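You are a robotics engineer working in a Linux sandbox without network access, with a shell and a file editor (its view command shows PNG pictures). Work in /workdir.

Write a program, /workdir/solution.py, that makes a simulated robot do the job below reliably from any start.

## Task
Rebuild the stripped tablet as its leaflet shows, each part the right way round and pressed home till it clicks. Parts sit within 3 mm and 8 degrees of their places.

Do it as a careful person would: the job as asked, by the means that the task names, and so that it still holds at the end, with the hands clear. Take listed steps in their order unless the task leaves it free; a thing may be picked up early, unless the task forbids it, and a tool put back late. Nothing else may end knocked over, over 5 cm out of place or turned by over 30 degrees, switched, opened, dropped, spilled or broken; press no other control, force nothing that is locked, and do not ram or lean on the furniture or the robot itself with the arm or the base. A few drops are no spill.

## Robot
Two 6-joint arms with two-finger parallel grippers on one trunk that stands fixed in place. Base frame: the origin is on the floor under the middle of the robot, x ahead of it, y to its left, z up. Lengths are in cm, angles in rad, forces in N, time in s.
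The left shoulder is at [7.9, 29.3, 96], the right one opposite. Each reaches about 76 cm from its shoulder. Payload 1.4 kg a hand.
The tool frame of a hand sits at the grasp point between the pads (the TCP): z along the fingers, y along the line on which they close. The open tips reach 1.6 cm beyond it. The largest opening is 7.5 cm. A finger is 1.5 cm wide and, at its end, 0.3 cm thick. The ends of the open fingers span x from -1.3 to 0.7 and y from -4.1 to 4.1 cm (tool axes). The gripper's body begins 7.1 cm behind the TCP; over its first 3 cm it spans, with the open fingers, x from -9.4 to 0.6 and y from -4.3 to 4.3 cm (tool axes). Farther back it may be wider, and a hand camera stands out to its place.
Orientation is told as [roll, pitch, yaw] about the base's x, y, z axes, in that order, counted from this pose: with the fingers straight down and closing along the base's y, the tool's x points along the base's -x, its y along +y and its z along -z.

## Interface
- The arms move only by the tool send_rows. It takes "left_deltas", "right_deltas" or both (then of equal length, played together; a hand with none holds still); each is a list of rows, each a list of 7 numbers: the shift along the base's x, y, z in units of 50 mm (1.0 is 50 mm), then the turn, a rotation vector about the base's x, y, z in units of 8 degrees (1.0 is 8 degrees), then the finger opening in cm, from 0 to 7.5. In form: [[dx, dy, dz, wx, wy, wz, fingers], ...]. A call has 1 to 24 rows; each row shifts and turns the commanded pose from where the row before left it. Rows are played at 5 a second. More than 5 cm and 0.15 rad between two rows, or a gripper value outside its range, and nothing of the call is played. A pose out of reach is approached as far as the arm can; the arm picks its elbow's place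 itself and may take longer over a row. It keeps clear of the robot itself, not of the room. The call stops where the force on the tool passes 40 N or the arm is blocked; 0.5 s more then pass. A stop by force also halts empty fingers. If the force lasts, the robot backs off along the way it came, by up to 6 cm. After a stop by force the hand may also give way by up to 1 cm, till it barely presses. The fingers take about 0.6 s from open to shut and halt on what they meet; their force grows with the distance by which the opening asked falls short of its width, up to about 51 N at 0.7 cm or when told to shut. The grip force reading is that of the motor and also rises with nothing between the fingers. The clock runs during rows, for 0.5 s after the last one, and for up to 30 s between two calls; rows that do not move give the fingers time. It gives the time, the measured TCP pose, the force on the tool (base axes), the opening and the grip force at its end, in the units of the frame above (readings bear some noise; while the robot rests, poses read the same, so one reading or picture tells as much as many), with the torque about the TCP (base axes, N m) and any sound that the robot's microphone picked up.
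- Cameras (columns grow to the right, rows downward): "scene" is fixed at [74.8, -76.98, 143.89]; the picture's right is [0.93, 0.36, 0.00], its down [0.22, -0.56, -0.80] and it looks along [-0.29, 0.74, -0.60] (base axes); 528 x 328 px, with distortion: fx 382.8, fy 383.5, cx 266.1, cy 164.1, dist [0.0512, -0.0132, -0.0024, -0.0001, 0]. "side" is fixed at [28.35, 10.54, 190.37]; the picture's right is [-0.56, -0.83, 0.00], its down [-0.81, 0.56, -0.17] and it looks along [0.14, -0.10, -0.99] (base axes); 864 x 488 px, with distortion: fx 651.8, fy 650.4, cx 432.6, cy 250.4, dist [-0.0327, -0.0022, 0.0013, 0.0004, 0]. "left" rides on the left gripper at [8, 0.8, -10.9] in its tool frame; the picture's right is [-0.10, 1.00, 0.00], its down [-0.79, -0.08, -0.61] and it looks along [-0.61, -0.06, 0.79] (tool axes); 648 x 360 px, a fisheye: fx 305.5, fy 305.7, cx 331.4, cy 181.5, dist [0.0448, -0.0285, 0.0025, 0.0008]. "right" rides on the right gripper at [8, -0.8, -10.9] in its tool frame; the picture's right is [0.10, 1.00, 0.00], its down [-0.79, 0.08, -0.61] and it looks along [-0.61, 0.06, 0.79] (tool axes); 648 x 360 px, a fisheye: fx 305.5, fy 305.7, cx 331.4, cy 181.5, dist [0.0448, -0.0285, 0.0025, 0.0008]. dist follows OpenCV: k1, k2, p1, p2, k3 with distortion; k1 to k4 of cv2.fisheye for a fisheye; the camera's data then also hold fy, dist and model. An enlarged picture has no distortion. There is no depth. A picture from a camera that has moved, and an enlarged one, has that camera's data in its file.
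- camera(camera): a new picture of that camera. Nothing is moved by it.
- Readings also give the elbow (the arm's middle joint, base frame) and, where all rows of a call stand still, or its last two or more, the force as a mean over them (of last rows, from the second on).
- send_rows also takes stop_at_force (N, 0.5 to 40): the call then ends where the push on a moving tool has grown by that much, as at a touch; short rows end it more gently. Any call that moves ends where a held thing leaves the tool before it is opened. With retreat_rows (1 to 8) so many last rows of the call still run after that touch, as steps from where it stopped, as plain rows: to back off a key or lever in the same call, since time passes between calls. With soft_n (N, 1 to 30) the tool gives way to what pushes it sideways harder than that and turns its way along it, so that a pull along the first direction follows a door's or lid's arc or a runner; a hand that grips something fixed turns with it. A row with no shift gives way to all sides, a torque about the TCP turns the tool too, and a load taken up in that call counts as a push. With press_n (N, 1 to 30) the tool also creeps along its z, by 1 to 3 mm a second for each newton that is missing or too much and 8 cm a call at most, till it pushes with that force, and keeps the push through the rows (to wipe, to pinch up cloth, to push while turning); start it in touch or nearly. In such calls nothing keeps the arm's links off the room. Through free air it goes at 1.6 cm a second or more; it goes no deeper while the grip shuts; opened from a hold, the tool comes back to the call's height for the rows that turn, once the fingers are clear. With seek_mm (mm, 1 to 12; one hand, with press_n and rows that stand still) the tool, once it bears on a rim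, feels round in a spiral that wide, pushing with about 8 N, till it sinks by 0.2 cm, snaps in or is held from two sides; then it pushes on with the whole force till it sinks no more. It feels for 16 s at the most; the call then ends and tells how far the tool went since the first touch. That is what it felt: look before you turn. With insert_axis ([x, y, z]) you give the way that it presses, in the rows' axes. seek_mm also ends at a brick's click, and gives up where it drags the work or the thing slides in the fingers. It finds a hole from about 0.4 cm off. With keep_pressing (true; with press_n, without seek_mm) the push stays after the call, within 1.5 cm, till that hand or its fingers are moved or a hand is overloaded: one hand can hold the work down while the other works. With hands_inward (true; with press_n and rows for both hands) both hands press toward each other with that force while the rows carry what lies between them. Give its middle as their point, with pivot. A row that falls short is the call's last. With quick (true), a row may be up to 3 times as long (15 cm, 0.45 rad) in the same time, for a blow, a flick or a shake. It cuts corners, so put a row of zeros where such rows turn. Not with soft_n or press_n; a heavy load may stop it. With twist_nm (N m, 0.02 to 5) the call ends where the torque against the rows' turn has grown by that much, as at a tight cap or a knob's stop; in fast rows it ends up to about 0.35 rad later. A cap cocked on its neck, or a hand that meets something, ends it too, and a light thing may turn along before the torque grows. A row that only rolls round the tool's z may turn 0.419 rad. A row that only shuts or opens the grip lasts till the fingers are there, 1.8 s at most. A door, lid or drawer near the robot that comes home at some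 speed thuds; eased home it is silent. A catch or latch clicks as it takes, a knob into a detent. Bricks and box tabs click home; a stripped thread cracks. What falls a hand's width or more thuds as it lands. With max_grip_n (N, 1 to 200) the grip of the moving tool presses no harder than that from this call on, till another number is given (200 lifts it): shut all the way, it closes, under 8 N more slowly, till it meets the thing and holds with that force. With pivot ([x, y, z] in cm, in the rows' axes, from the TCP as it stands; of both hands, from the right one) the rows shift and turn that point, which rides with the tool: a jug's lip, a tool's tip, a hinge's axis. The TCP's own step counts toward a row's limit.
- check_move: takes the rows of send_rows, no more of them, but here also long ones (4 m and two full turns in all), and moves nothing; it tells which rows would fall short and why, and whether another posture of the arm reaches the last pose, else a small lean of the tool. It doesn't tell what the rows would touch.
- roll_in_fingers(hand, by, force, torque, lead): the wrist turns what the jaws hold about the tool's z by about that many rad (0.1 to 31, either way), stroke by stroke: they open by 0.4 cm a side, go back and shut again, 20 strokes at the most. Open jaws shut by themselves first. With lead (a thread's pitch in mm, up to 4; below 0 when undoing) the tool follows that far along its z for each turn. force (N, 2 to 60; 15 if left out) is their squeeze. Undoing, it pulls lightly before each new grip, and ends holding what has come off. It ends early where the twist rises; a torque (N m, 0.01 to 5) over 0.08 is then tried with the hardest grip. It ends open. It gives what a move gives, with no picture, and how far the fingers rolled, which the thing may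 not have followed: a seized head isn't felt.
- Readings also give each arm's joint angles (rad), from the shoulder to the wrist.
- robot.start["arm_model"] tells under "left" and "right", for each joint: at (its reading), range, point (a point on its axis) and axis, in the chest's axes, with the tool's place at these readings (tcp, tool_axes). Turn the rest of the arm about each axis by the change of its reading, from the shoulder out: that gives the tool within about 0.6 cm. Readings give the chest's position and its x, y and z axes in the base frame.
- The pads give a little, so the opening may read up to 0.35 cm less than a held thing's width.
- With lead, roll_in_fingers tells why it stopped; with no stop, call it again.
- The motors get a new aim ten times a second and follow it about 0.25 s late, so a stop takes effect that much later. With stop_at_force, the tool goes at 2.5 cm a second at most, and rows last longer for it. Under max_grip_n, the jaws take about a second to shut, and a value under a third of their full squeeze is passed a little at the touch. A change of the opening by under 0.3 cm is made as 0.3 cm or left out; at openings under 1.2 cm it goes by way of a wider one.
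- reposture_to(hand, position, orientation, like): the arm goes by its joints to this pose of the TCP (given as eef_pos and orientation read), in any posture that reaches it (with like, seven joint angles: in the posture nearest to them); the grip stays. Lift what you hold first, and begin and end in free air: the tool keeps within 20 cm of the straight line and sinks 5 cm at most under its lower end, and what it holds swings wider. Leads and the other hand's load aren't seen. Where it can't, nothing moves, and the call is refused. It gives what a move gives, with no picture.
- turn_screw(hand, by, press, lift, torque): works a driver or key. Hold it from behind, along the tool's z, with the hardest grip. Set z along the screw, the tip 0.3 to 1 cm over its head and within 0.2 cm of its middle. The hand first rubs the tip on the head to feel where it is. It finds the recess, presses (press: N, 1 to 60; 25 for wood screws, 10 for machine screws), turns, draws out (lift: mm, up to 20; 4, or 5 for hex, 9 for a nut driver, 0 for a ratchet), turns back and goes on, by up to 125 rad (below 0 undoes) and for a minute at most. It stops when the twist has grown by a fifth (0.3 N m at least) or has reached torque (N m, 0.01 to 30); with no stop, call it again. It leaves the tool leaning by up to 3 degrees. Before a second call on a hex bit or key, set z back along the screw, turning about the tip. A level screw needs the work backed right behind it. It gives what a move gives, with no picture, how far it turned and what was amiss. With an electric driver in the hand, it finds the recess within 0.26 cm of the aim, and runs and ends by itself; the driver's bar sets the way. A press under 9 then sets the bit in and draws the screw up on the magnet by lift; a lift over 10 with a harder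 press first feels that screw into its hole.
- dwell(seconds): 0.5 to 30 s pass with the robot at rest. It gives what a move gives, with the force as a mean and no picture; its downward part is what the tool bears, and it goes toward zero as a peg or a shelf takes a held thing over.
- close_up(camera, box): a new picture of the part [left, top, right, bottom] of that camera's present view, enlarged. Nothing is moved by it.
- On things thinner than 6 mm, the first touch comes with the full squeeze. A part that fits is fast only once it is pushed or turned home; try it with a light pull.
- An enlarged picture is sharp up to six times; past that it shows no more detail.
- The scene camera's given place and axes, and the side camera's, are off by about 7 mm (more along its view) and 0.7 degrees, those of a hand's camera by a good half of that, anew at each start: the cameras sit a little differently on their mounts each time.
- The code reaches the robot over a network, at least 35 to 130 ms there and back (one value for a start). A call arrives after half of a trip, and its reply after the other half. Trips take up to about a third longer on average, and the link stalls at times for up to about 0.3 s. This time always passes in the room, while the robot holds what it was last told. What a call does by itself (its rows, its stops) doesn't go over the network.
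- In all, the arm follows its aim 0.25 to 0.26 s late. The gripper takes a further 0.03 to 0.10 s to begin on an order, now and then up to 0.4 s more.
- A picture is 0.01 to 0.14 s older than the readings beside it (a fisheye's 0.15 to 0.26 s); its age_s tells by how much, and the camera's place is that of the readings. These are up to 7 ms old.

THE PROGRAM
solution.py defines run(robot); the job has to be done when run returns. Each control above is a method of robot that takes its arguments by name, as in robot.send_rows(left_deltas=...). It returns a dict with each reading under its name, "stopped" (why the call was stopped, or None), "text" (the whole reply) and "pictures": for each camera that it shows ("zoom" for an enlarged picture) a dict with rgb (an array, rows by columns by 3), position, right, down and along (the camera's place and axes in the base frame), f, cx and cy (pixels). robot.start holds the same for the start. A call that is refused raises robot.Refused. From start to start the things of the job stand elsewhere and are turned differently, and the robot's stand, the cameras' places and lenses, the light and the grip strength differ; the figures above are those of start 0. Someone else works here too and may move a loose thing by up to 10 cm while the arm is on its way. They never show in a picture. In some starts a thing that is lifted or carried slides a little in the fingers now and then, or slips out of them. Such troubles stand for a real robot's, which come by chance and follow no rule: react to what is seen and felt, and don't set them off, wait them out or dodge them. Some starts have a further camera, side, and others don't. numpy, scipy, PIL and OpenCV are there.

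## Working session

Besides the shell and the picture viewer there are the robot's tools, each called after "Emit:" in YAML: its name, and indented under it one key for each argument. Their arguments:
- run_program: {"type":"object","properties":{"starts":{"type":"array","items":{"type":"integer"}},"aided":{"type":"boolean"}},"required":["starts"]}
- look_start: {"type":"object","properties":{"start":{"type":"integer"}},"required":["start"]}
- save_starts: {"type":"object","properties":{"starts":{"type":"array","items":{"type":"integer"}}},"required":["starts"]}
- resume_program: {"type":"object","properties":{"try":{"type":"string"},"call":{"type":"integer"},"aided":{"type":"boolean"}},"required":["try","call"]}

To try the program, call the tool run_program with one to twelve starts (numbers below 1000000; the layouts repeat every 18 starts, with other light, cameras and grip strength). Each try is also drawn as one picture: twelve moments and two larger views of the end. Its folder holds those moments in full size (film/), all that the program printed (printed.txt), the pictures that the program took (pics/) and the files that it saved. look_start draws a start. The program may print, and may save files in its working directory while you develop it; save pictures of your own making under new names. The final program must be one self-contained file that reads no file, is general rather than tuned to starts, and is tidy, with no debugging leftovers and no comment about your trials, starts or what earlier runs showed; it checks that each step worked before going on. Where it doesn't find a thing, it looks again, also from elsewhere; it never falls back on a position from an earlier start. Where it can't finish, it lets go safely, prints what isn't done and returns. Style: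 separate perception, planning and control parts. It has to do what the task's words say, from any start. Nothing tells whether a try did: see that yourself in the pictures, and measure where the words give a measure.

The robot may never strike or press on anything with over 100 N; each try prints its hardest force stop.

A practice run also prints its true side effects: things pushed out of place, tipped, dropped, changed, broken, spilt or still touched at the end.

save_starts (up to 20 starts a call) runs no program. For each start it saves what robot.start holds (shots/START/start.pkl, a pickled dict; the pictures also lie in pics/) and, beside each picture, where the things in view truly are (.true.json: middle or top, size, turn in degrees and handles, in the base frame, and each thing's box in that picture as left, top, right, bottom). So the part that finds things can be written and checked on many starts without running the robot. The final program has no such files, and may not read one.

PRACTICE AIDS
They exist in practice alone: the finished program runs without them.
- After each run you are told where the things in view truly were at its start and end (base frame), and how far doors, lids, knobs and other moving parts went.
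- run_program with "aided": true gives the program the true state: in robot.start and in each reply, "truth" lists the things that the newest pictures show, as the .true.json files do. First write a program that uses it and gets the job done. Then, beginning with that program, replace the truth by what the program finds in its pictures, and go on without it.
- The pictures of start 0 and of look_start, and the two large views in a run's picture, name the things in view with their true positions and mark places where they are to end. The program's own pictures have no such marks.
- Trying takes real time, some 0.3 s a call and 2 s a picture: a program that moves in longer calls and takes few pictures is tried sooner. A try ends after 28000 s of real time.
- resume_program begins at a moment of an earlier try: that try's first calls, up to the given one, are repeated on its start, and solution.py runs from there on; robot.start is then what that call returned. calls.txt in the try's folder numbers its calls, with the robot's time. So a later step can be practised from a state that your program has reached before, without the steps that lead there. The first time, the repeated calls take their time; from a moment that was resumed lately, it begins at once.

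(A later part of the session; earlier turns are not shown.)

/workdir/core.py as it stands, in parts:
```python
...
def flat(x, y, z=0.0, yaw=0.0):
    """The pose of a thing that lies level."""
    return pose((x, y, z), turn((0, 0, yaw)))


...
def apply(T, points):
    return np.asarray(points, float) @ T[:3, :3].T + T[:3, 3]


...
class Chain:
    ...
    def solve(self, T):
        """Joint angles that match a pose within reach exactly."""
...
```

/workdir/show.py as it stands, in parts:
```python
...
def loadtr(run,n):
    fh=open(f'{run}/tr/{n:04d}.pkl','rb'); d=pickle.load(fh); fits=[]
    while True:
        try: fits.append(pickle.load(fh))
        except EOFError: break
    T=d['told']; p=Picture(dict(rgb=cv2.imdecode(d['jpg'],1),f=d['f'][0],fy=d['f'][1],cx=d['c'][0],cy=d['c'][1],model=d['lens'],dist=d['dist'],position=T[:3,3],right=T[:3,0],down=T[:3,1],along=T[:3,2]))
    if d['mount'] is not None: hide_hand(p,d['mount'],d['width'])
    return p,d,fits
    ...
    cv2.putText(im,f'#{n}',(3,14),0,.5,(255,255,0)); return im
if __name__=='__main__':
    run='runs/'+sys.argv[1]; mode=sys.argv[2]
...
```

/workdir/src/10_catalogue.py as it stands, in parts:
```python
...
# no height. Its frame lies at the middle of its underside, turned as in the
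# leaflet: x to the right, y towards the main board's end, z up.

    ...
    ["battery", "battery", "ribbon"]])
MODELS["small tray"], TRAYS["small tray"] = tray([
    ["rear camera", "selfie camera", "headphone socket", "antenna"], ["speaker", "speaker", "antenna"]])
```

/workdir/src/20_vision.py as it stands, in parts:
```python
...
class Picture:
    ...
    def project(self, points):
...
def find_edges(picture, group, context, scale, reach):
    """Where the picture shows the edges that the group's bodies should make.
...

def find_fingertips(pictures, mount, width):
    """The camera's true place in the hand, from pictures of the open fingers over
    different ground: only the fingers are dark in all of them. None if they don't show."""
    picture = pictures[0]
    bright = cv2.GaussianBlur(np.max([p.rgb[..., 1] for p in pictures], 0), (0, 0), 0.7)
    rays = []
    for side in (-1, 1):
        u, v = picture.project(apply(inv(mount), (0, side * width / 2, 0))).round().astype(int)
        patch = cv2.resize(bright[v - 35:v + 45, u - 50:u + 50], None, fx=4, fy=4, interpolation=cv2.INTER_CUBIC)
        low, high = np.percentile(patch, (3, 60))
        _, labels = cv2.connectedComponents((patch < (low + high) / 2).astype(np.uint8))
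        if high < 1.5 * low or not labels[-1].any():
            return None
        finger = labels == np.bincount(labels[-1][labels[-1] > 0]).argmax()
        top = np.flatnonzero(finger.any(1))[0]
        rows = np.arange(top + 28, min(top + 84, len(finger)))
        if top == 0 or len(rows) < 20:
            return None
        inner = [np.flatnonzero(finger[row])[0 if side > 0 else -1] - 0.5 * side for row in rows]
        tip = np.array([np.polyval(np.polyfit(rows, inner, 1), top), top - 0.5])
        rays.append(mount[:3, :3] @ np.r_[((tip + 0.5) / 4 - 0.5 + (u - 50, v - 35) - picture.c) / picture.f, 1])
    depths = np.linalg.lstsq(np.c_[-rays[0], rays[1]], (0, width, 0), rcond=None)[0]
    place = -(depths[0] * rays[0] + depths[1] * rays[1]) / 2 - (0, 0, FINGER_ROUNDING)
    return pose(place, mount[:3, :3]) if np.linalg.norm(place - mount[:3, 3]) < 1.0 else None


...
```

```bash
cd /workdir
cat > ba.py <<'E'
from show import *
from scipy.spatial import cKDTree
import sys,glob,collections
np.set_printoptions(precision=3,suppress=True,linewidth=200)
def ba(items,group,fixed=(),sd=.08):
    """items: (picture, pose of group frame); group: [(name,local)]. returns per-block deltas"""
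    idx={}
    def P(k): return idx.setdefault(k,len(idx))
    rowsets=[]; G=[(MODELS[k],L) for k,L in group]; trees={k:cKDTree(MODELS[k].points+MODELS[k].lower[:,None]*[0,0,1e-4]) for k,_ in group}; sc=[]
    for p,T in items:
        r=fit(p,G,T,(2,2,2,.1,.1,.1),slack=.25); T=r.pose; sc.append(r.score)
        e=find_edges(p,[(m,T@L) for m,L in G],[],1,6)
        if e is None or r.score<.3: continue
        uv=p.project(e.points); gaps=e.places-(uv*e.normals).sum(1)[:,None]; w=e.strength/(1+(gaps/2.5)**2)**2; c=w.argmax(1)[:,None]
        gap=np.take_along_axis(gaps,c,1)[:,0]; st=np.take_along_axis(e.strength,c,1)[:,0]
        pull=np.stack([((p.project(e.points+.01*a)-uv)*e.normals).sum(1)/.01 for a in T[:3,:3].T],1); local=apply(inv(T),e.points)
        Jp=np.c_[pull,np.cross(local,pull)]; ent=[]
        for b,(k,L) in enumerate(group):
            sel=np.flatnonzero(e.body==b)
            if not len(sel): continue
            M=MODELS[k]; pts=apply(inv(L),local[sel]); ii=trees[k].query(pts)[1]; pl=pull[sel]@L[:3,:3]
            for i,j,pt,g in zip(sel,ii,pts,pl):
                o=M.owner[j]; B=M.blocks[o]; ol=B.foot if M.lower[j] else B.outline; lo,hi=ol.min(0),ol.max(0); s=(pt[:2]-lo)/(hi-lo)
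                ent+=[(i,P((k,o,'x')),g[0]),(i,P((k,o,'y')),g[1]),(i,P((k,o,'w')),g[0]*(s[0]-.5)),(i,P((k,o,'h')),g[1]*(s[1]-.5)),(i,P((k,'z',round(pt[2],3)+0.)),g[2])]
                if b: ent+=[(i,P((k,b,'X')),g[0]),(i,P((k,b,'Y')),g[1]),(i,P((k,b,'A')),g[1]*pt[0]-g[0]*pt[1]),(i,P(('all','Z',0)),g[2])]
        rowsets.append((Jp,np.array(ent),gap,st))
    from scipy.sparse import csr_matrix,diags
    n=len(idx); x=np.zeros(n); keys=list(idx); pri=np.array([1/1e-3**2 if k in fixed or (k[1]==0 and k[2] in 'xy' and k[0]!='shell') or (k[1]=='z' and k[2]==0) else 1/sd**2 for k in keys]); ps=[np.zeros(6) for _ in rowsets]
    As=[csr_matrix((E[:,2],(E[:,0].astype(int),E[:,1].astype(int))),shape=(len(g),n)) for _,E,g,_ in rowsets]
    for tol in (3,2,1.5,1,1,.8):
        H=np.diag(pri); g=np.zeros(n); tmp=[]
        for (Jp,E,gap,st),A,dp in zip(rowsets,As,ps):
            w=st/(1+((gap-A@x-Jp@dp)/tol)**2)**2/9; Hp=np.linalg.inv(Jp.T@(Jp*w[:,None])+np.eye(6)*1e-3); C=A.T@(Jp*w[:,None])
            H+=(A.T@diags(w)@A).toarray()-C@Hp@C.T; g+=A.T@(w*gap)-C@Hp@(Jp.T@(w*gap)); tmp.append((Hp,w))
        x=np.linalg.solve(H,g); ps=[Hp@(r[0].T@(w*(r[2]-A@x))) for (Hp,w),r,A in zip(tmp,rowsets,As)]
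    print('pictures',len(rowsets),'mean score %.3f'%np.mean(sc)); return dict(zip(keys,zip(x,np.sqrt(np.diag(np.linalg.inv(H))))))
def report(R,group,thr=.018,skip=lambda k,o:False):
    for k in dict.fromkeys(k for k,_ in group):
        M=MODELS[k]; out=['z%.2f%+.3f'%(key[2],v[0]) for key,v in R.items() if key[0]==k and key[1]=='z' and key[2]!=0]
        for b,(kk,_) in enumerate(group):
            if kk==k and (k,b,'X') in R: out.append('off(%.2f %.2f %.3f)'%tuple(R[(k,b,c)][0] for c in 'XYA'))
        for o,B in enumerate(M.blocks):
            if (k,o,'x') not in R or skip(k,o): continue
            d=np.array([R[(k,o,c)][0] for c in 'xywh']); lo,hi=B.foot.min(0),B.foot.max(0)
            if (abs(d)*[1,1,.6,.6]).max()>thr: out.append('[%d %s>%s]'%(o,' '.join('%.2f'%v for v in np.r_[(lo+hi)/2,hi-lo]),' '.join('%+.2f'%v for v in d)))
        print(k,':',' '.join(out))
    if ('all','Z',0) in R: print('Z',R[('all','Z',0)])
def items(run,name,ns):
    for n in ns:
        p,d,fits=loadtr(run,n)
        if fits[0][1][0][0]==name and fits[0][3]>.4: yield p,fits[0][1][0][1]
if __name__=='__main__':
  ns=[n for n in range(1,147) if not 102<=n<=115]
  for name in sys.argv[1:]:
    g=[(name,np.eye(4))]+[(k,flat(x,y,PEDESTAL)) for k,x,y in TRAYS.get(name,[]) if k!='battery']
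    it=list(items('runs/017_start10',name,ns))
    if name=='small tray': it+=list(items('runs/013_start10',name,range(140,176,3)))[:4]
    R=ba(it,g); M=MODELS[name]
    report(R,g,skip=lambda k,o:MODELS[k].blocks[o].outline is not MODELS[k].blocks[o].foot)
    for k in ('shell','main board'):
        W=[(o,B) for o,B in enumerate(MODELS[k].blocks) if B.outline is not B.foot and (k,o,'x') in R]
        if W: print(k,'walls',' '.join('%d(%.1f,%.1f):%+.2f,%+.2f'%(o,*B.foot.mean(0),R[(k,o,'x')][0],R[(k,o,'y')][0]) for o,B in W if max(abs(R[(k,o,'x')][0]),abs(R[(k,o,'y')][0]))>.02),'size',np.median([sorted([R[(k,o,'w')][0],R[(k,o,'h')][0]],key=lambda v:0)[::1 if np.ptp(B.foot[:,0])>.2 else -1] for o,B in W],0))
E
time python ba.py shell 'large tray' 'small tray' battery cover
```

```text
pictures 44 mean score 0.909
shell : z0.14-0.006 z0.07-0.047 z0.14-0.017 z-0.35-0.019 [1 0.00 0.00 23.60 15.60>-0.00 +0.01 -0.04 -0.04]
shell walls  size [0.008 0.013]
pictures 48 mean score 0.720
large tray : z-0.40+0.075 z0.80-0.138 [1 -9.30 -10.35 1.60 1.20>+0.07 -0.00 +0.04 +0.00] [2 -4.10 -10.35 0.80 1.20>+0.11 -0.01 +0.05 +0.00] [3 2.60 -10.35 4.60 1.20>-0.02 -0.00 -0.01 +0.00] [4 9.50 -10.35 1.20 2.00>-0.11 -0.01 +0.06 +0.01] [5 -5.84 -3.85 8.20 3.00>-0.03 -0.00 -0.01 +0.00] [6 3.96 -3.85 3.40 0.80>-0.01 -0.12 -0.03 +0.06] [7 9.80 -3.85 0.80 0.80>+0.01 +0.01 +0.09 +0.10] [9 2.10 6.50 4.60 7.40>+0.00 +0.02 -0.01 -0.01] [10 8.60 6.50 0.80 9.70>+0.01 +0.03 +0.17 -0.01]
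large can : z0.30-0.027 off(0.00 -0.00 0.001) [0 0.00 0.00 2.60 2.20>+0.00 +0.00 -0.01 -0.04]
small can : z0.30-0.027 off(0.01 -0.00 0.001) [0 0.00 0.00 1.80 2.20>+0.00 +0.00 -0.03 -0.04]
heat sink : z0.25+0.017 off(0.00 0.00 0.000)
modem : z0.15+0.013 z0.42-0.020 off(-0.00 0.00 0.001) [0 0.00 0.00 2.20 3.00>-0.00 +0.00 -0.04 +0.01] [1 -0.90 -1.25 0.12 0.38>+0.01 -0.03 -0.00 -0.01] [2 -0.70 -1.25 0.12 0.38>+0.01 -0.03 -0.00 -0.01] [3 -0.50 -1.25 0.12 0.38>+0.01 -0.03 -0.01 -0.01] [4 -0.30 -1.25 0.12 0.38>+0.01 -0.03 -0.00 -0.00] [5 -0.10 -1.25 0.12 0.38>+0.01 -0.03 -0.00 -0.00] [6 0.10 -1.25 0.12 0.38>+0.01 -0.03 -0.01 -0.00] [7 0.30 -1.25 0.12 0.38>+0.01 -0.03 -0.00 -0.00] [8 0.50 -1.25 0.12 0.38>+0.01 -0.02 -0.01 -0.01] [9 0.70 -1.25 0.12 0.38>+0.01 -0.02 -0.01 -0.01] [10 0.90 -1.25 0.12 0.38>+0.02 -0.02 -0.00 -0.02] [12 0.02 0.00 0.80 0.88>+0.01 +0.03 -0.01 -0.01]
main board : z0.16+0.084 z0.29+0.026 off(-0.02 -0.00 -0.000) [1 0.00 0.00 5.80 3.80>+0.00 +0.03 -0.00 +0.02] [3 1.80 0.60 1.05 1.15>+0.00 -0.03 -0.01 -0.01] [4 0.00 -1.22 1.30 0.55>-0.00 -0.03 +0.00 +0.01]
socket board : z0.16+0.052 z0.55-0.049 off(-0.01 0.00 0.000) [2 0.00 -0.44 0.86 0.68>+0.01 +0.02 -0.02 -0.03]
motor : z0.50-0.035 off(0.01 0.01 -0.001)
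ribbon : z0.40-0.060 z0.35-0.001 off(0.01 0.02 0.001) [2 0.00 0.00 1.20 9.30>-0.00 +0.01 +0.02 +0.03] [3 0.00 3.88 0.84 0.85>+0.00 +0.00 +0.03 +0.03]
Z (np.float64(-0.07973889612739572), np.float64(0.00632302150399054))
main board walls 5(-0.4,-0.6):-0.01,+0.07 6(-2.4,-0.6):-0.01,+0.06 10(0.0,0.6):-0.05,+0.01 11(1.8,-0.6):-0.00,+0.06 size [ 0.011 -0.046]
pictures 12 mean score 0.869
small tray : z-0.40+0.093 [1 -7.25 -3.30 0.80 0.90>+0.05 -0.01 +0.03 +0.01] [2 -3.00 -3.30 0.80 0.80>-0.02 -0.01 -0.01 +0.00] [3 1.35 -3.30 0.80 0.80>+0.10 +0.01 +0.05 -0.09] [4 6.55 -3.30 1.80 0.80>+0.05 +0.04 +0.02 -0.02] [5 -5.40 2.45 1.00 2.60>+0.14 +0.03 +0.08 -0.01] [6 -0.40 2.45 1.00 2.60>+0.14 +0.02 +0.07 -0.01] [7 5.00 2.45 1.80 0.80>+0.05 +0.05 +0.03 -0.02]
rear camera : z0.70+0.007 off(-0.01 -0.00 -0.001)
selfie camera : z0.55-0.021 off(-0.00 -0.01 -0.001)
headphone socket : z0.60-0.017 off(0.00 -0.01 0.000)
antenna : z0.55-0.014 off(0.01 -0.01 0.000) off(0.01 -0.01 -0.001)
speaker : z0.70+0.027 off(-0.01 -0.00 -0.000) off(-0.00 -0.00 -0.000) [1 0.00 0.72 1.56 1.66>+0.00 +0.03 -0.02 -0.01] [2 0.00 0.16 1.10 0.11>-0.00 +0.03 -0.01 -0.00] [3 0.00 0.39 1.10 0.11>-0.00 +0.04 -0.01 -0.00] [4 0.00 0.62 1.10 0.11>-0.00 +0.03 -0.01 +0.01] [5 0.00 0.86 1.10 0.11>-0.00 +0.03 -0.01 -0.00] [6 0.00 1.09 1.10 0.11>-0.00 +0.03 -0.01 -0.00] [7 0.00 1.32 1.10 0.11>-0.00 +0.04 -0.01 +0.00] [8 -0.36 -1.42 0.37 0.36>-0.00 +0.03 +0.00 -0.01] [9 0.36 -1.42 0.37 0.36>-0.00 +0.03 +0.00 -0.01]
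Z (np.float64(-0.07189715509775542), np.float64(0.010245173956504343))
pictures 7 mean score 0.914
battery : z0.70-0.056 [1 0.00 3.94 5.42 0.33>+0.03 +0.00 -0.00 -0.00] [3 0.00 3.95 1.60 0.50>+0.02 +0.01 +0.01 +0.01]
pictures 24 mean score 0.594
cover : z1.20-0.063 z1.25+0.006 z3.80-0.225 z1.30+0.059 [0 0.00 0.00 24.00 16.00>-0.00 +0.00 +0.01 +0.09] [1 -10.80 -6.80 2.00 2.00>+0.02 -0.07 -0.00 -0.01] [2 10.80 -6.80 2.00 2.00>-0.03 -0.04 +0.02 +0.02] [3 10.80 6.80 2.00 2.00>-0.05 -0.00 -0.00 +0.02] [4 -9.20 -5.30 1.40 0.12>+0.01 +0.06 +0.00 +0.01] [5 -9.20 -5.00 1.40 0.12>+0.01 +0.06 -0.00 +0.01] [6 -9.20 -4.70 1.40 0.12>+0.00 +0.05 -0.00 +0.01] [7 -9.20 -4.40 1.40 0.12>+0.00 +0.04 -0.01 +0.01] [8 -9.20 -4.10 1.40 0.12>+0.00 +0.03 -0.01 +0.00] [9 -9.20 -3.80 1.40 0.12>-0.00 +0.03 -0.00 +0.00] [10 9.20 -5.30 1.40 0.12>+0.02 -0.01 -0.00 +0.01] [11 9.20 -5.00 1.40 0.12>+0.01 -0.02 -0.00 +0.01] [12 9.20 -4.70 1.40 0.12>+0.01 -0.02 -0.01 +0.01] [13 9.20 -4.40 1.40 0.12>+0.01 -0.02 -0.00 +0.01] [14 9.20 -4.10 1.40 0.12>+0.01 -0.02 -0.00 +0.01] [15 9.20 -3.80 1.40 0.12>+0.01 -0.02 -0.00 +0.01] [16 -11.20 7.20 1.20 1.20>+0.07 -0.02 -0.02 -0.02] [17 -9.20 5.60 1.68 1.68>-0.04 -0.02 +0.01 +0.01] [18 -9.20 5.60 1.30 1.30>-0.04 -0.00 -0.00 -0.01] [19 0.00 0.00 2.50 6.40>-0.00 +0.02 +0.02 +0.01]
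real	0m13.815s
user	0m13.976s
sys	0m0.852s
```

```bash
cd /workdir && ls && wc -l src/*.py && cat src/00_head.py src/10_catalogue.py
```

```text
__pycache__
alltrue.txt
an1.py
an10.py
an11.py
an2.py
an3.py
an4.py
an5.py
an6.py
an7.py
an8.py
an9.py
ba.py
build.py
cal1.py
cal2.py
common.py
core.py
dev.py
devlib.py
exp_pick1.py
geo.py
layouts.pkl
mont.py
pics
plt.py
runs
shots
show.py
solution.py
src
start0
t1.py
t2.py
t3.py
t4.py
t5.py
t6.py
t7.py
v
vt.py
xlib.py
   87 src/00_head.py
  233 src/10_catalogue.py
  361 src/20_vision.py
   62 src/25_scene.py
   74 src/30_kinematics.py
  193 src/40_arm.py
 1010 total
"""Rebuild the stripped tablet in the order of its leaflet.

Layout of this file
  geometry    rigid transforms
  catalogue   shape, print and seat of every part, and the order of the leaflet
  perception  pictures, search and edge fitting of the catalogue's models
  planning    arm kinematics, choice of hand and grip
  control     friction-aware arm motion, looking, picking, placing, pressing
  job         the leaflet's steps with their checks and retries

Lengths are in cm, angles in rad, forces in N.
"""
import itertools
from collections import namedtuple

import cv2
import numpy as np
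from scipy.linalg import block_diag
from scipy.spatial.transform import Rotation


# ============================================================================
# Geometry
# ============================================================================

def pose(xyz=(0, 0, 0), rot=None):
    """A 4x4 transform from a position and a rotation matrix."""
    T = np.eye(4)
    T[:3, 3] = xyz
    if rot is not None:
        T[:3, :3] = rot
    return T


def turn(rotvec):
    return cv2.Rodrigues(np.asarray(rotvec, float))[0]


def rotvec(R):
    return Rotation.from_matrix(R[:3, :3]).as_rotvec()


def flat(x, y, z=0.0, yaw=0.0):
    """The pose of a thing that lies level."""
    return pose((x, y, z), turn((0, 0, yaw)))


def inv(T):
    return pose(-T[:3, :3].T @ T[:3, 3], T[:3, :3].T)


def apply(T, points):
    return np.asarray(points, float) @ T[:3, :3].T + T[:3, 3]


def step(xi):
    """A small motion (shift, rotation vector) as a transform."""
    return pose(xi[:3], turn(xi[3:]))


def unstep(T):
    return np.r_[T[:3, 3], rotvec(T)]


def wrap(angle):
    return (angle + np.pi) % (2 * np.pi) - np.pi


def yaw_of(T):
    return np.arctan2(T[1, 0] - T[0, 1], T[0, 0] + T[1, 1])


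def tilt_of(T):
    return np.arccos(np.clip(T[2, 2], -1, 1))


def levelled(T, z=None):
    return flat(T[0, 3], T[1, 3], T[2, 3] if z is None else z, yaw_of(T))


def unit(v):
    return v / np.maximum(np.linalg.norm(v, axis=-1, keepdims=True), 1e-9)



def TRACE(*args):
    pass

# ============================================================================
# Catalogue
# ============================================================================
# A model is a pile of upright prisms in painting order; a print is a prism of
# no height. Its frame lies at the middle of its underside, turned as in the
# leaflet: x to the right, y towards the main board's end, z up.

Block = namedtuple("Block", "outline foot z0 z1 colour shiny")

BLACK, DARK, SILVER, WHITE = (35, 35, 37), (66, 66, 70), (190, 190, 190), (215, 212, 208)
GOLD, ORANGE, RED, YELLOW = (200, 170, 75), (195, 100, 35), (180, 50, 48), (195, 170, 55)
GREEN, BLUE, PURPLE = (55, 125, 72), (55, 92, 150), (118, 68, 145)
GREY, WALL, MAT, BENCH = (165, 165, 165), (46, 46, 48), (52, 98, 94), (195, 190, 170)

WALL_TOP = 0.135        # height of the guide walls round a seat


def rounded(x, y, w, h, r=0.0):
    """Anticlockwise outline of a rectangle with rounded corners."""
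    if r == 0:
        return np.array([(x + w / 2, y + h / 2), (x - w / 2, y + h / 2),
                         (x - w / 2, y - h / 2), (x + w / 2, y - h / 2)])
    rx, ry = min(r, w / 2), min(r, h / 2)
    count = 3 if r < 0.2 else 5 if r < 1.5 else 10
    points = []
    for k, (sx, sy) in enumerate(((1, 1), (-1, 1), (-1, -1), (1, -1))):
        for a in np.linspace(k, k + 1, count) * np.pi / 2:
            points.append((x + sx * (w / 2 - rx) + rx * np.cos(a),
                           y + sy * (h / 2 - ry) + ry * np.sin(a)))
    points = np.array(points)
    return points[np.linalg.norm(points - np.roll(points, 1, 0), axis=1) > 1e-6]


def box(x, y, w, h, z0, z1, colour, r=0.0, shiny=False):
    outline = rounded(x, y, w, h, r)
    return Block(outline, outline, z0, z1, colour, shiny)


def mark(x, y, w, h, z, colour, r=0.0):
    return box(x, y, w, h, z, z, colour, r)


def fence(x, y, w, h, z0, z1, colour):
    """The bevelled guide walls round a seat; long sides have only their ends walled."""
    walls = []
    for side, (length, across, order) in itertools.product((-1, 1), ((w, h, 1), (h, w, -1))):
        for at, run in [(0, length)] if length < 2.4 else [(length / 2 - 0.3, 0.6), (0.3 - length / 2, 0.6)]:
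            top, foot = (rounded(*np.add((x, y), (at, side * (across / 2 + 0.19 - thick / 2))[::order]),
                                 *(run, thick)[::order]) for thick in (0.055, 0.15))
            walls.append(Block(top, foot, z0, z1, colour, False))
    return walls


class Model:
    """Blocks, with points along their edges for fitting them to a picture."""

    def __init__(self, blocks):
        self.blocks = blocks
        rows = []
        for index, b in enumerate(blocks):
            for lower, (outline, z) in enumerate([(b.outline, b.z1), (b.foot, b.z0)][:1 + (b.z1 > b.z0)]):
                for start, end in zip(outline, np.roll(outline, -1, 0)):
                    length = np.linalg.norm(end - start)
                    count = max(1, int(length / 0.1))
                    at = start + np.outer((np.arange(count) + 0.5) / count, end - start)
                    rest = (z, *(end - start) / length, 0, index, lower)
                    rows.append(np.c_[at, np.tile(rest, (count, 1))])
        rows = np.vstack(rows)
        self.points, self.tangents = rows[:, :3], rows[:, 3:6]
        self.owner, self.lower = rows[:, 6].astype(int), rows[:, 7] > 0
        self.shiny = np.array([b.shiny for b in blocks])[self.owner]
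        self.low, self.high = self.points.min(0), self.points.max(0)
        self.size = self.high - self.low
        self.radius = np.linalg.norm(self.points[:, :2], axis=1).max()


def main_board():
    top = 0.16
    return Model([box(0, 0, 9.2, 4.0, 0, top, (50, 103, 62), 0.2),
                  mark(0, 0, 5.8, 3.8, top, (38, 92, 52)),
                  mark(-1.4, 0.55, 1.63, 1.22, top, BLACK), mark(1.8, 0.6, 1.05, 1.15, top, BLACK),
                  mark(0, -1.22, 1.3, 0.55, top, GOLD),
                  *fence(-1.4, 0.6, 2.6, 2.2, top, top + WALL_TOP, SILVER),
                  *fence(1.8, 0.6, 1.8, 2.2, top, top + WALL_TOP, SILVER)])


def socket_board():
    return Model([box(0, 0, 4.4, 1.6, 0, 0.16, BLUE, 0.1), mark(0, 0.43, 1.02, 0.47, 0.16, GOLD),
                  box(0, -0.44, 0.86, 0.68, 0.16, 0.55, SILVER, 0.05, True)])


def shield_can(w):
    holes = [mark(i * w * 0.228, j * 0.5, w * 0.092, 0.2, 0.3, (55, 55, 60), 1.0)
             for i in (-1, 0, 1) for j in (-1, 0, 1)]
    return Model([box(0, 0, w, 2.2, 0, 0.3, SILVER, 0.08, True), *holes])


def heat_sink():
    return Model([box(0, 0, 5.6, 2.2, 0, 0.25, (215, 125, 65))])


def ribbon():
    top = 0.4
    corners = np.array([(0, 4.3), (-0.42, 3.45), (0.42, 3.45)])
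    arrow = Block(corners, corners, top, top, WHITE, False)
    return Model([box(0, -5.0, 1.4, 0.7, 0, top, BLACK), box(0, 5.0, 1.4, 0.7, 0, top, DARK, 0, True),
                  box(0, 0, 1.2, 9.3, top - 0.05, top, (180, 100, 32)), arrow])


def modem():
    pins = [mark(0.2 * k - 0.9, -1.25, 0.12, 0.38, 0.15, (215, 195, 120)) for k in range(10)]
    return Model([box(0, 0, 2.2, 3.0, 0, 0.15, (50, 78, 130), 0.1), *pins,
                  box(0, 0.3, 2.1, 2.3, 0.15, 0.42, WHITE, 0.08),
                  mark(0.02, 0, 0.8, 0.88, 0.42, (85, 85, 85))])


def selfie_camera():
    return Model([box(0, 0, 1.1, 1.6, 0, 0.55, PURPLE, 0.1), mark(0, 0.2, 0.34, 0.34, 0.55, WHITE, 1.0),
                  mark(0, -0.58, 0.92, 0.36, 0.55, (175, 100, 65))])


def rear_camera():
    return Model([box(0, 0, 1.4, 1.9, 0, 0.7, BLACK, 0.1), mark(0, -0.72, 1.22, 0.36, 0.7, (185, 110, 68))])


def motor():
    return Model([box(0, 0, 1.3, 1.3, 0, 0.5, RED, 0.65), mark(0, 0, 1.0, 1.0, 0.5, SILVER, 0.5)])


def headphone_socket():
    return Model([box(0, 0, 1.6, 1.0, 0, 0.6, GREEN, 0.1), mark(0.48, 0, 0.42, 0.82, 0.6, (220, 200, 100))])


def antenna():
    top, copper = 0.55, (175, 135, 65)
    trace = [(-1.15, 0.03, 0.11, 0.6), (-0.86, 0.27, 0.68, 0.11), (-0.56, 0, 0.11, 0.64),
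             (-0.29, -0.27, 0.64, 0.11), (-0.02, 0, 0.11, 0.64), (0.26, 0.27, 0.66, 0.11)]
    return Model([box(0, 0, 2.8, 1.0, 0, top, (205, 200, 190), 0.1), mark(0.98, 0, 0.52, 0.52, top, RED, 0.26),
                  *[mark(*t, top, copper) for t in trace]])


def speaker():
    top = 0.7
    slots = [mark(0, 0.16 + 0.232 * k, 1.1, 0.11, top, BLACK) for k in range(6)]
    return Model([box(0, 0, 2.0, 3.6, 0, top, (45, 45, 45), 0.15), mark(0, 0.72, 1.56, 1.66, top, SILVER, 0.3),
                  *slots, mark(-0.36, -1.42, 0.37, 0.36, top, GOLD), mark(0.36, -1.42, 0.37, 0.36, top, GOLD)])


def battery():
    top = 0.7
    return Model([box(0, 0, 5.6, 8.4, 0, top, (185, 183, 182), 0.15, True),
                  mark(0, 3.94, 5.42, 0.33, top, YELLOW), mark(0, -3.94, 5.42, 0.33, top, YELLOW),
                  mark(0, 3.95, 1.6, 0.5, top, RED), mark(1.52, 2.62, 1.31, 1.31, top, (115, 113, 112))])


def cover():
    top = 1.2
    feet = [mark(sx * 10.8, sy * 6.8, 2.0, 2.0, top + 0.05, ORANGE, 0.7)
            for sx, sy in ((-1, -1), (1, -1), (1, 1))]
    slots = [mark(sx * 9.2, -5.0 + 0.3 * (k - 2.5) + 0.45, 1.4, 0.12, top, BLACK) for sx in (-1, 1) for k in range(6)]
    return Model([box(0, 0, 24, 16, 0, top, DARK, 1.2), *feet, *slots,
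                  mark(-11.2, 7.2, 1.2, 1.2, top + 0.05, ORANGE, 0.4),
                  mark(-9.2, 5.6, 1.68, 1.68, top, SILVER, 0.84), mark(-9.2, 5.6, 1.3, 1.3, top, BLACK, 0.65),
                  box(0, 0, 2.5, 6.4, top + 0.1, top + 2.6, ORANGE, 0.2)])


MODELS = {
    "main board": main_board(), "socket board": socket_board(),
    "large can": shield_can(2.6), "small can": shield_can(1.8),
    "heat sink": heat_sink(), "ribbon": ribbon(), "modem": modem(),
    "selfie camera": selfie_camera(), "rear camera": rear_camera(),
    "motor": motor(), "headphone socket": headphone_socket(),
    "antenna": antenna(), "speaker": speaker(), "battery": battery(), "cover": cover(),
}

# The leaflet's steps in order: the kind of part, the middle of its underside
# in the shell (whose frame lies on its floor), and the colour that marks it.
Seat = namedtuple("Seat", "kind at colour")
SEATS = [
    Seat("main board", (0, 5.4, 0), GREEN), Seat("socket board", (0, -6.6, 0), BLUE),
    Seat("large can", (-1.4, 6.0, 0.16), None), Seat("small can", (1.8, 6.0, 0.16), None),
    Seat("heat sink", (0, 6.0, 0.46), None),
    Seat("ribbon", (0, -1.0, 0.16), None),
    Seat("modem", (-9.4, 1.4, 0), WHITE), Seat("selfie camera", (-6.4, 6.2, 0), PURPLE),
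    Seat("rear camera", (-9.2, 5.6, 0), BLACK),
    Seat("motor", (8.4, -1.0, 0), RED), Seat("headphone socket", (10.6, 0.2, 0), GREEN),
    Seat("antenna", (7.4, 6.6, 0), (205, 190, 145)), Seat("antenna", (9.6, 3.6, 0), (205, 190, 145)),
    Seat("speaker", (-9.2, -5.0, 0), BLACK), Seat("speaker", (9.2, -5.0, 0), BLACK),
    Seat("battery", (-4.0, -1.2, 0), YELLOW), Seat("battery", (4.0, -1.2, 0), YELLOW),
    Seat("cover", (0, 0, 0.1), None),
]

MAT_TOP = 74.2          # height of the work mat
SHELL_FLOOR = 0.35      # the shell's floor above the mat
TRAY_FLOOR = 0.4        # a tray's floor above the mat
PEDESTAL = 0.8          # a pedestal's top above the tray's floor


def shell():
    blocks = [box(0, 0, 24, 16, -SHELL_FLOOR, 0.14, WALL, 1.2), mark(0, 0, 23.6, 15.6, 0.07, GREY, 1.0)]
    for seat in SEATS:
        if seat.colour:
            (x, y, _), (w, h, _) = seat.at, MODELS[seat.kind].size
            blocks += [mark(x, y, 0.6 * w, 0.6 * h, 0, seat.colour), *fence(x, y, w, h, 0, WALL_TOP, WALL)]
    return Model(blocks)


def tray(rows):
    """A tray's model and its pedestals as (kind, x, y); parts lie 3 cm apart in centred rows."""
    sizes = [np.array([MODELS[kind].size[:2] for kind in row]) for row in rows]
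    widths = [s[:, 0].sum() + 3 * (len(s) - 1) for s in sizes]
    depth = sum(s[:, 1].max() + 3 for s in sizes) - 3
    blocks, places = [box(0, 0, max(widths) + 1.6, depth + 1.6, -TRAY_FLOOR, 0, GREY, 0.5)], []
    y = -depth / 2
    for row, size, width in zip(rows, sizes, widths):
        x, middle = -width / 2, y + size[:, 1].max() / 2
        for kind, (w, h) in zip(row, size):
            places.append((kind, x + w / 2, middle))
            blocks.append(box(x + w / 2, middle, max(w - 1, 0.8), max(h - 1, 0.8), 0, PEDESTAL, (58, 98, 138)))
            x += w + 3
        y += size[:, 1].max() + 3
    return Model(blocks), places


MODELS["shell"] = shell()
TRAYS = {}
MODELS["large tray"], TRAYS["large tray"] = tray([
    ["large can", "small can", "heat sink", "modem"], ["main board", "socket board", "motor"],
    ["battery", "battery", "ribbon"]])
MODELS["small tray"], TRAYS["small tray"] = tray([
    ["rear camera", "selfie camera", "headphone socket", "antenna"], ["speaker", "speaker", "antenna"]])
```

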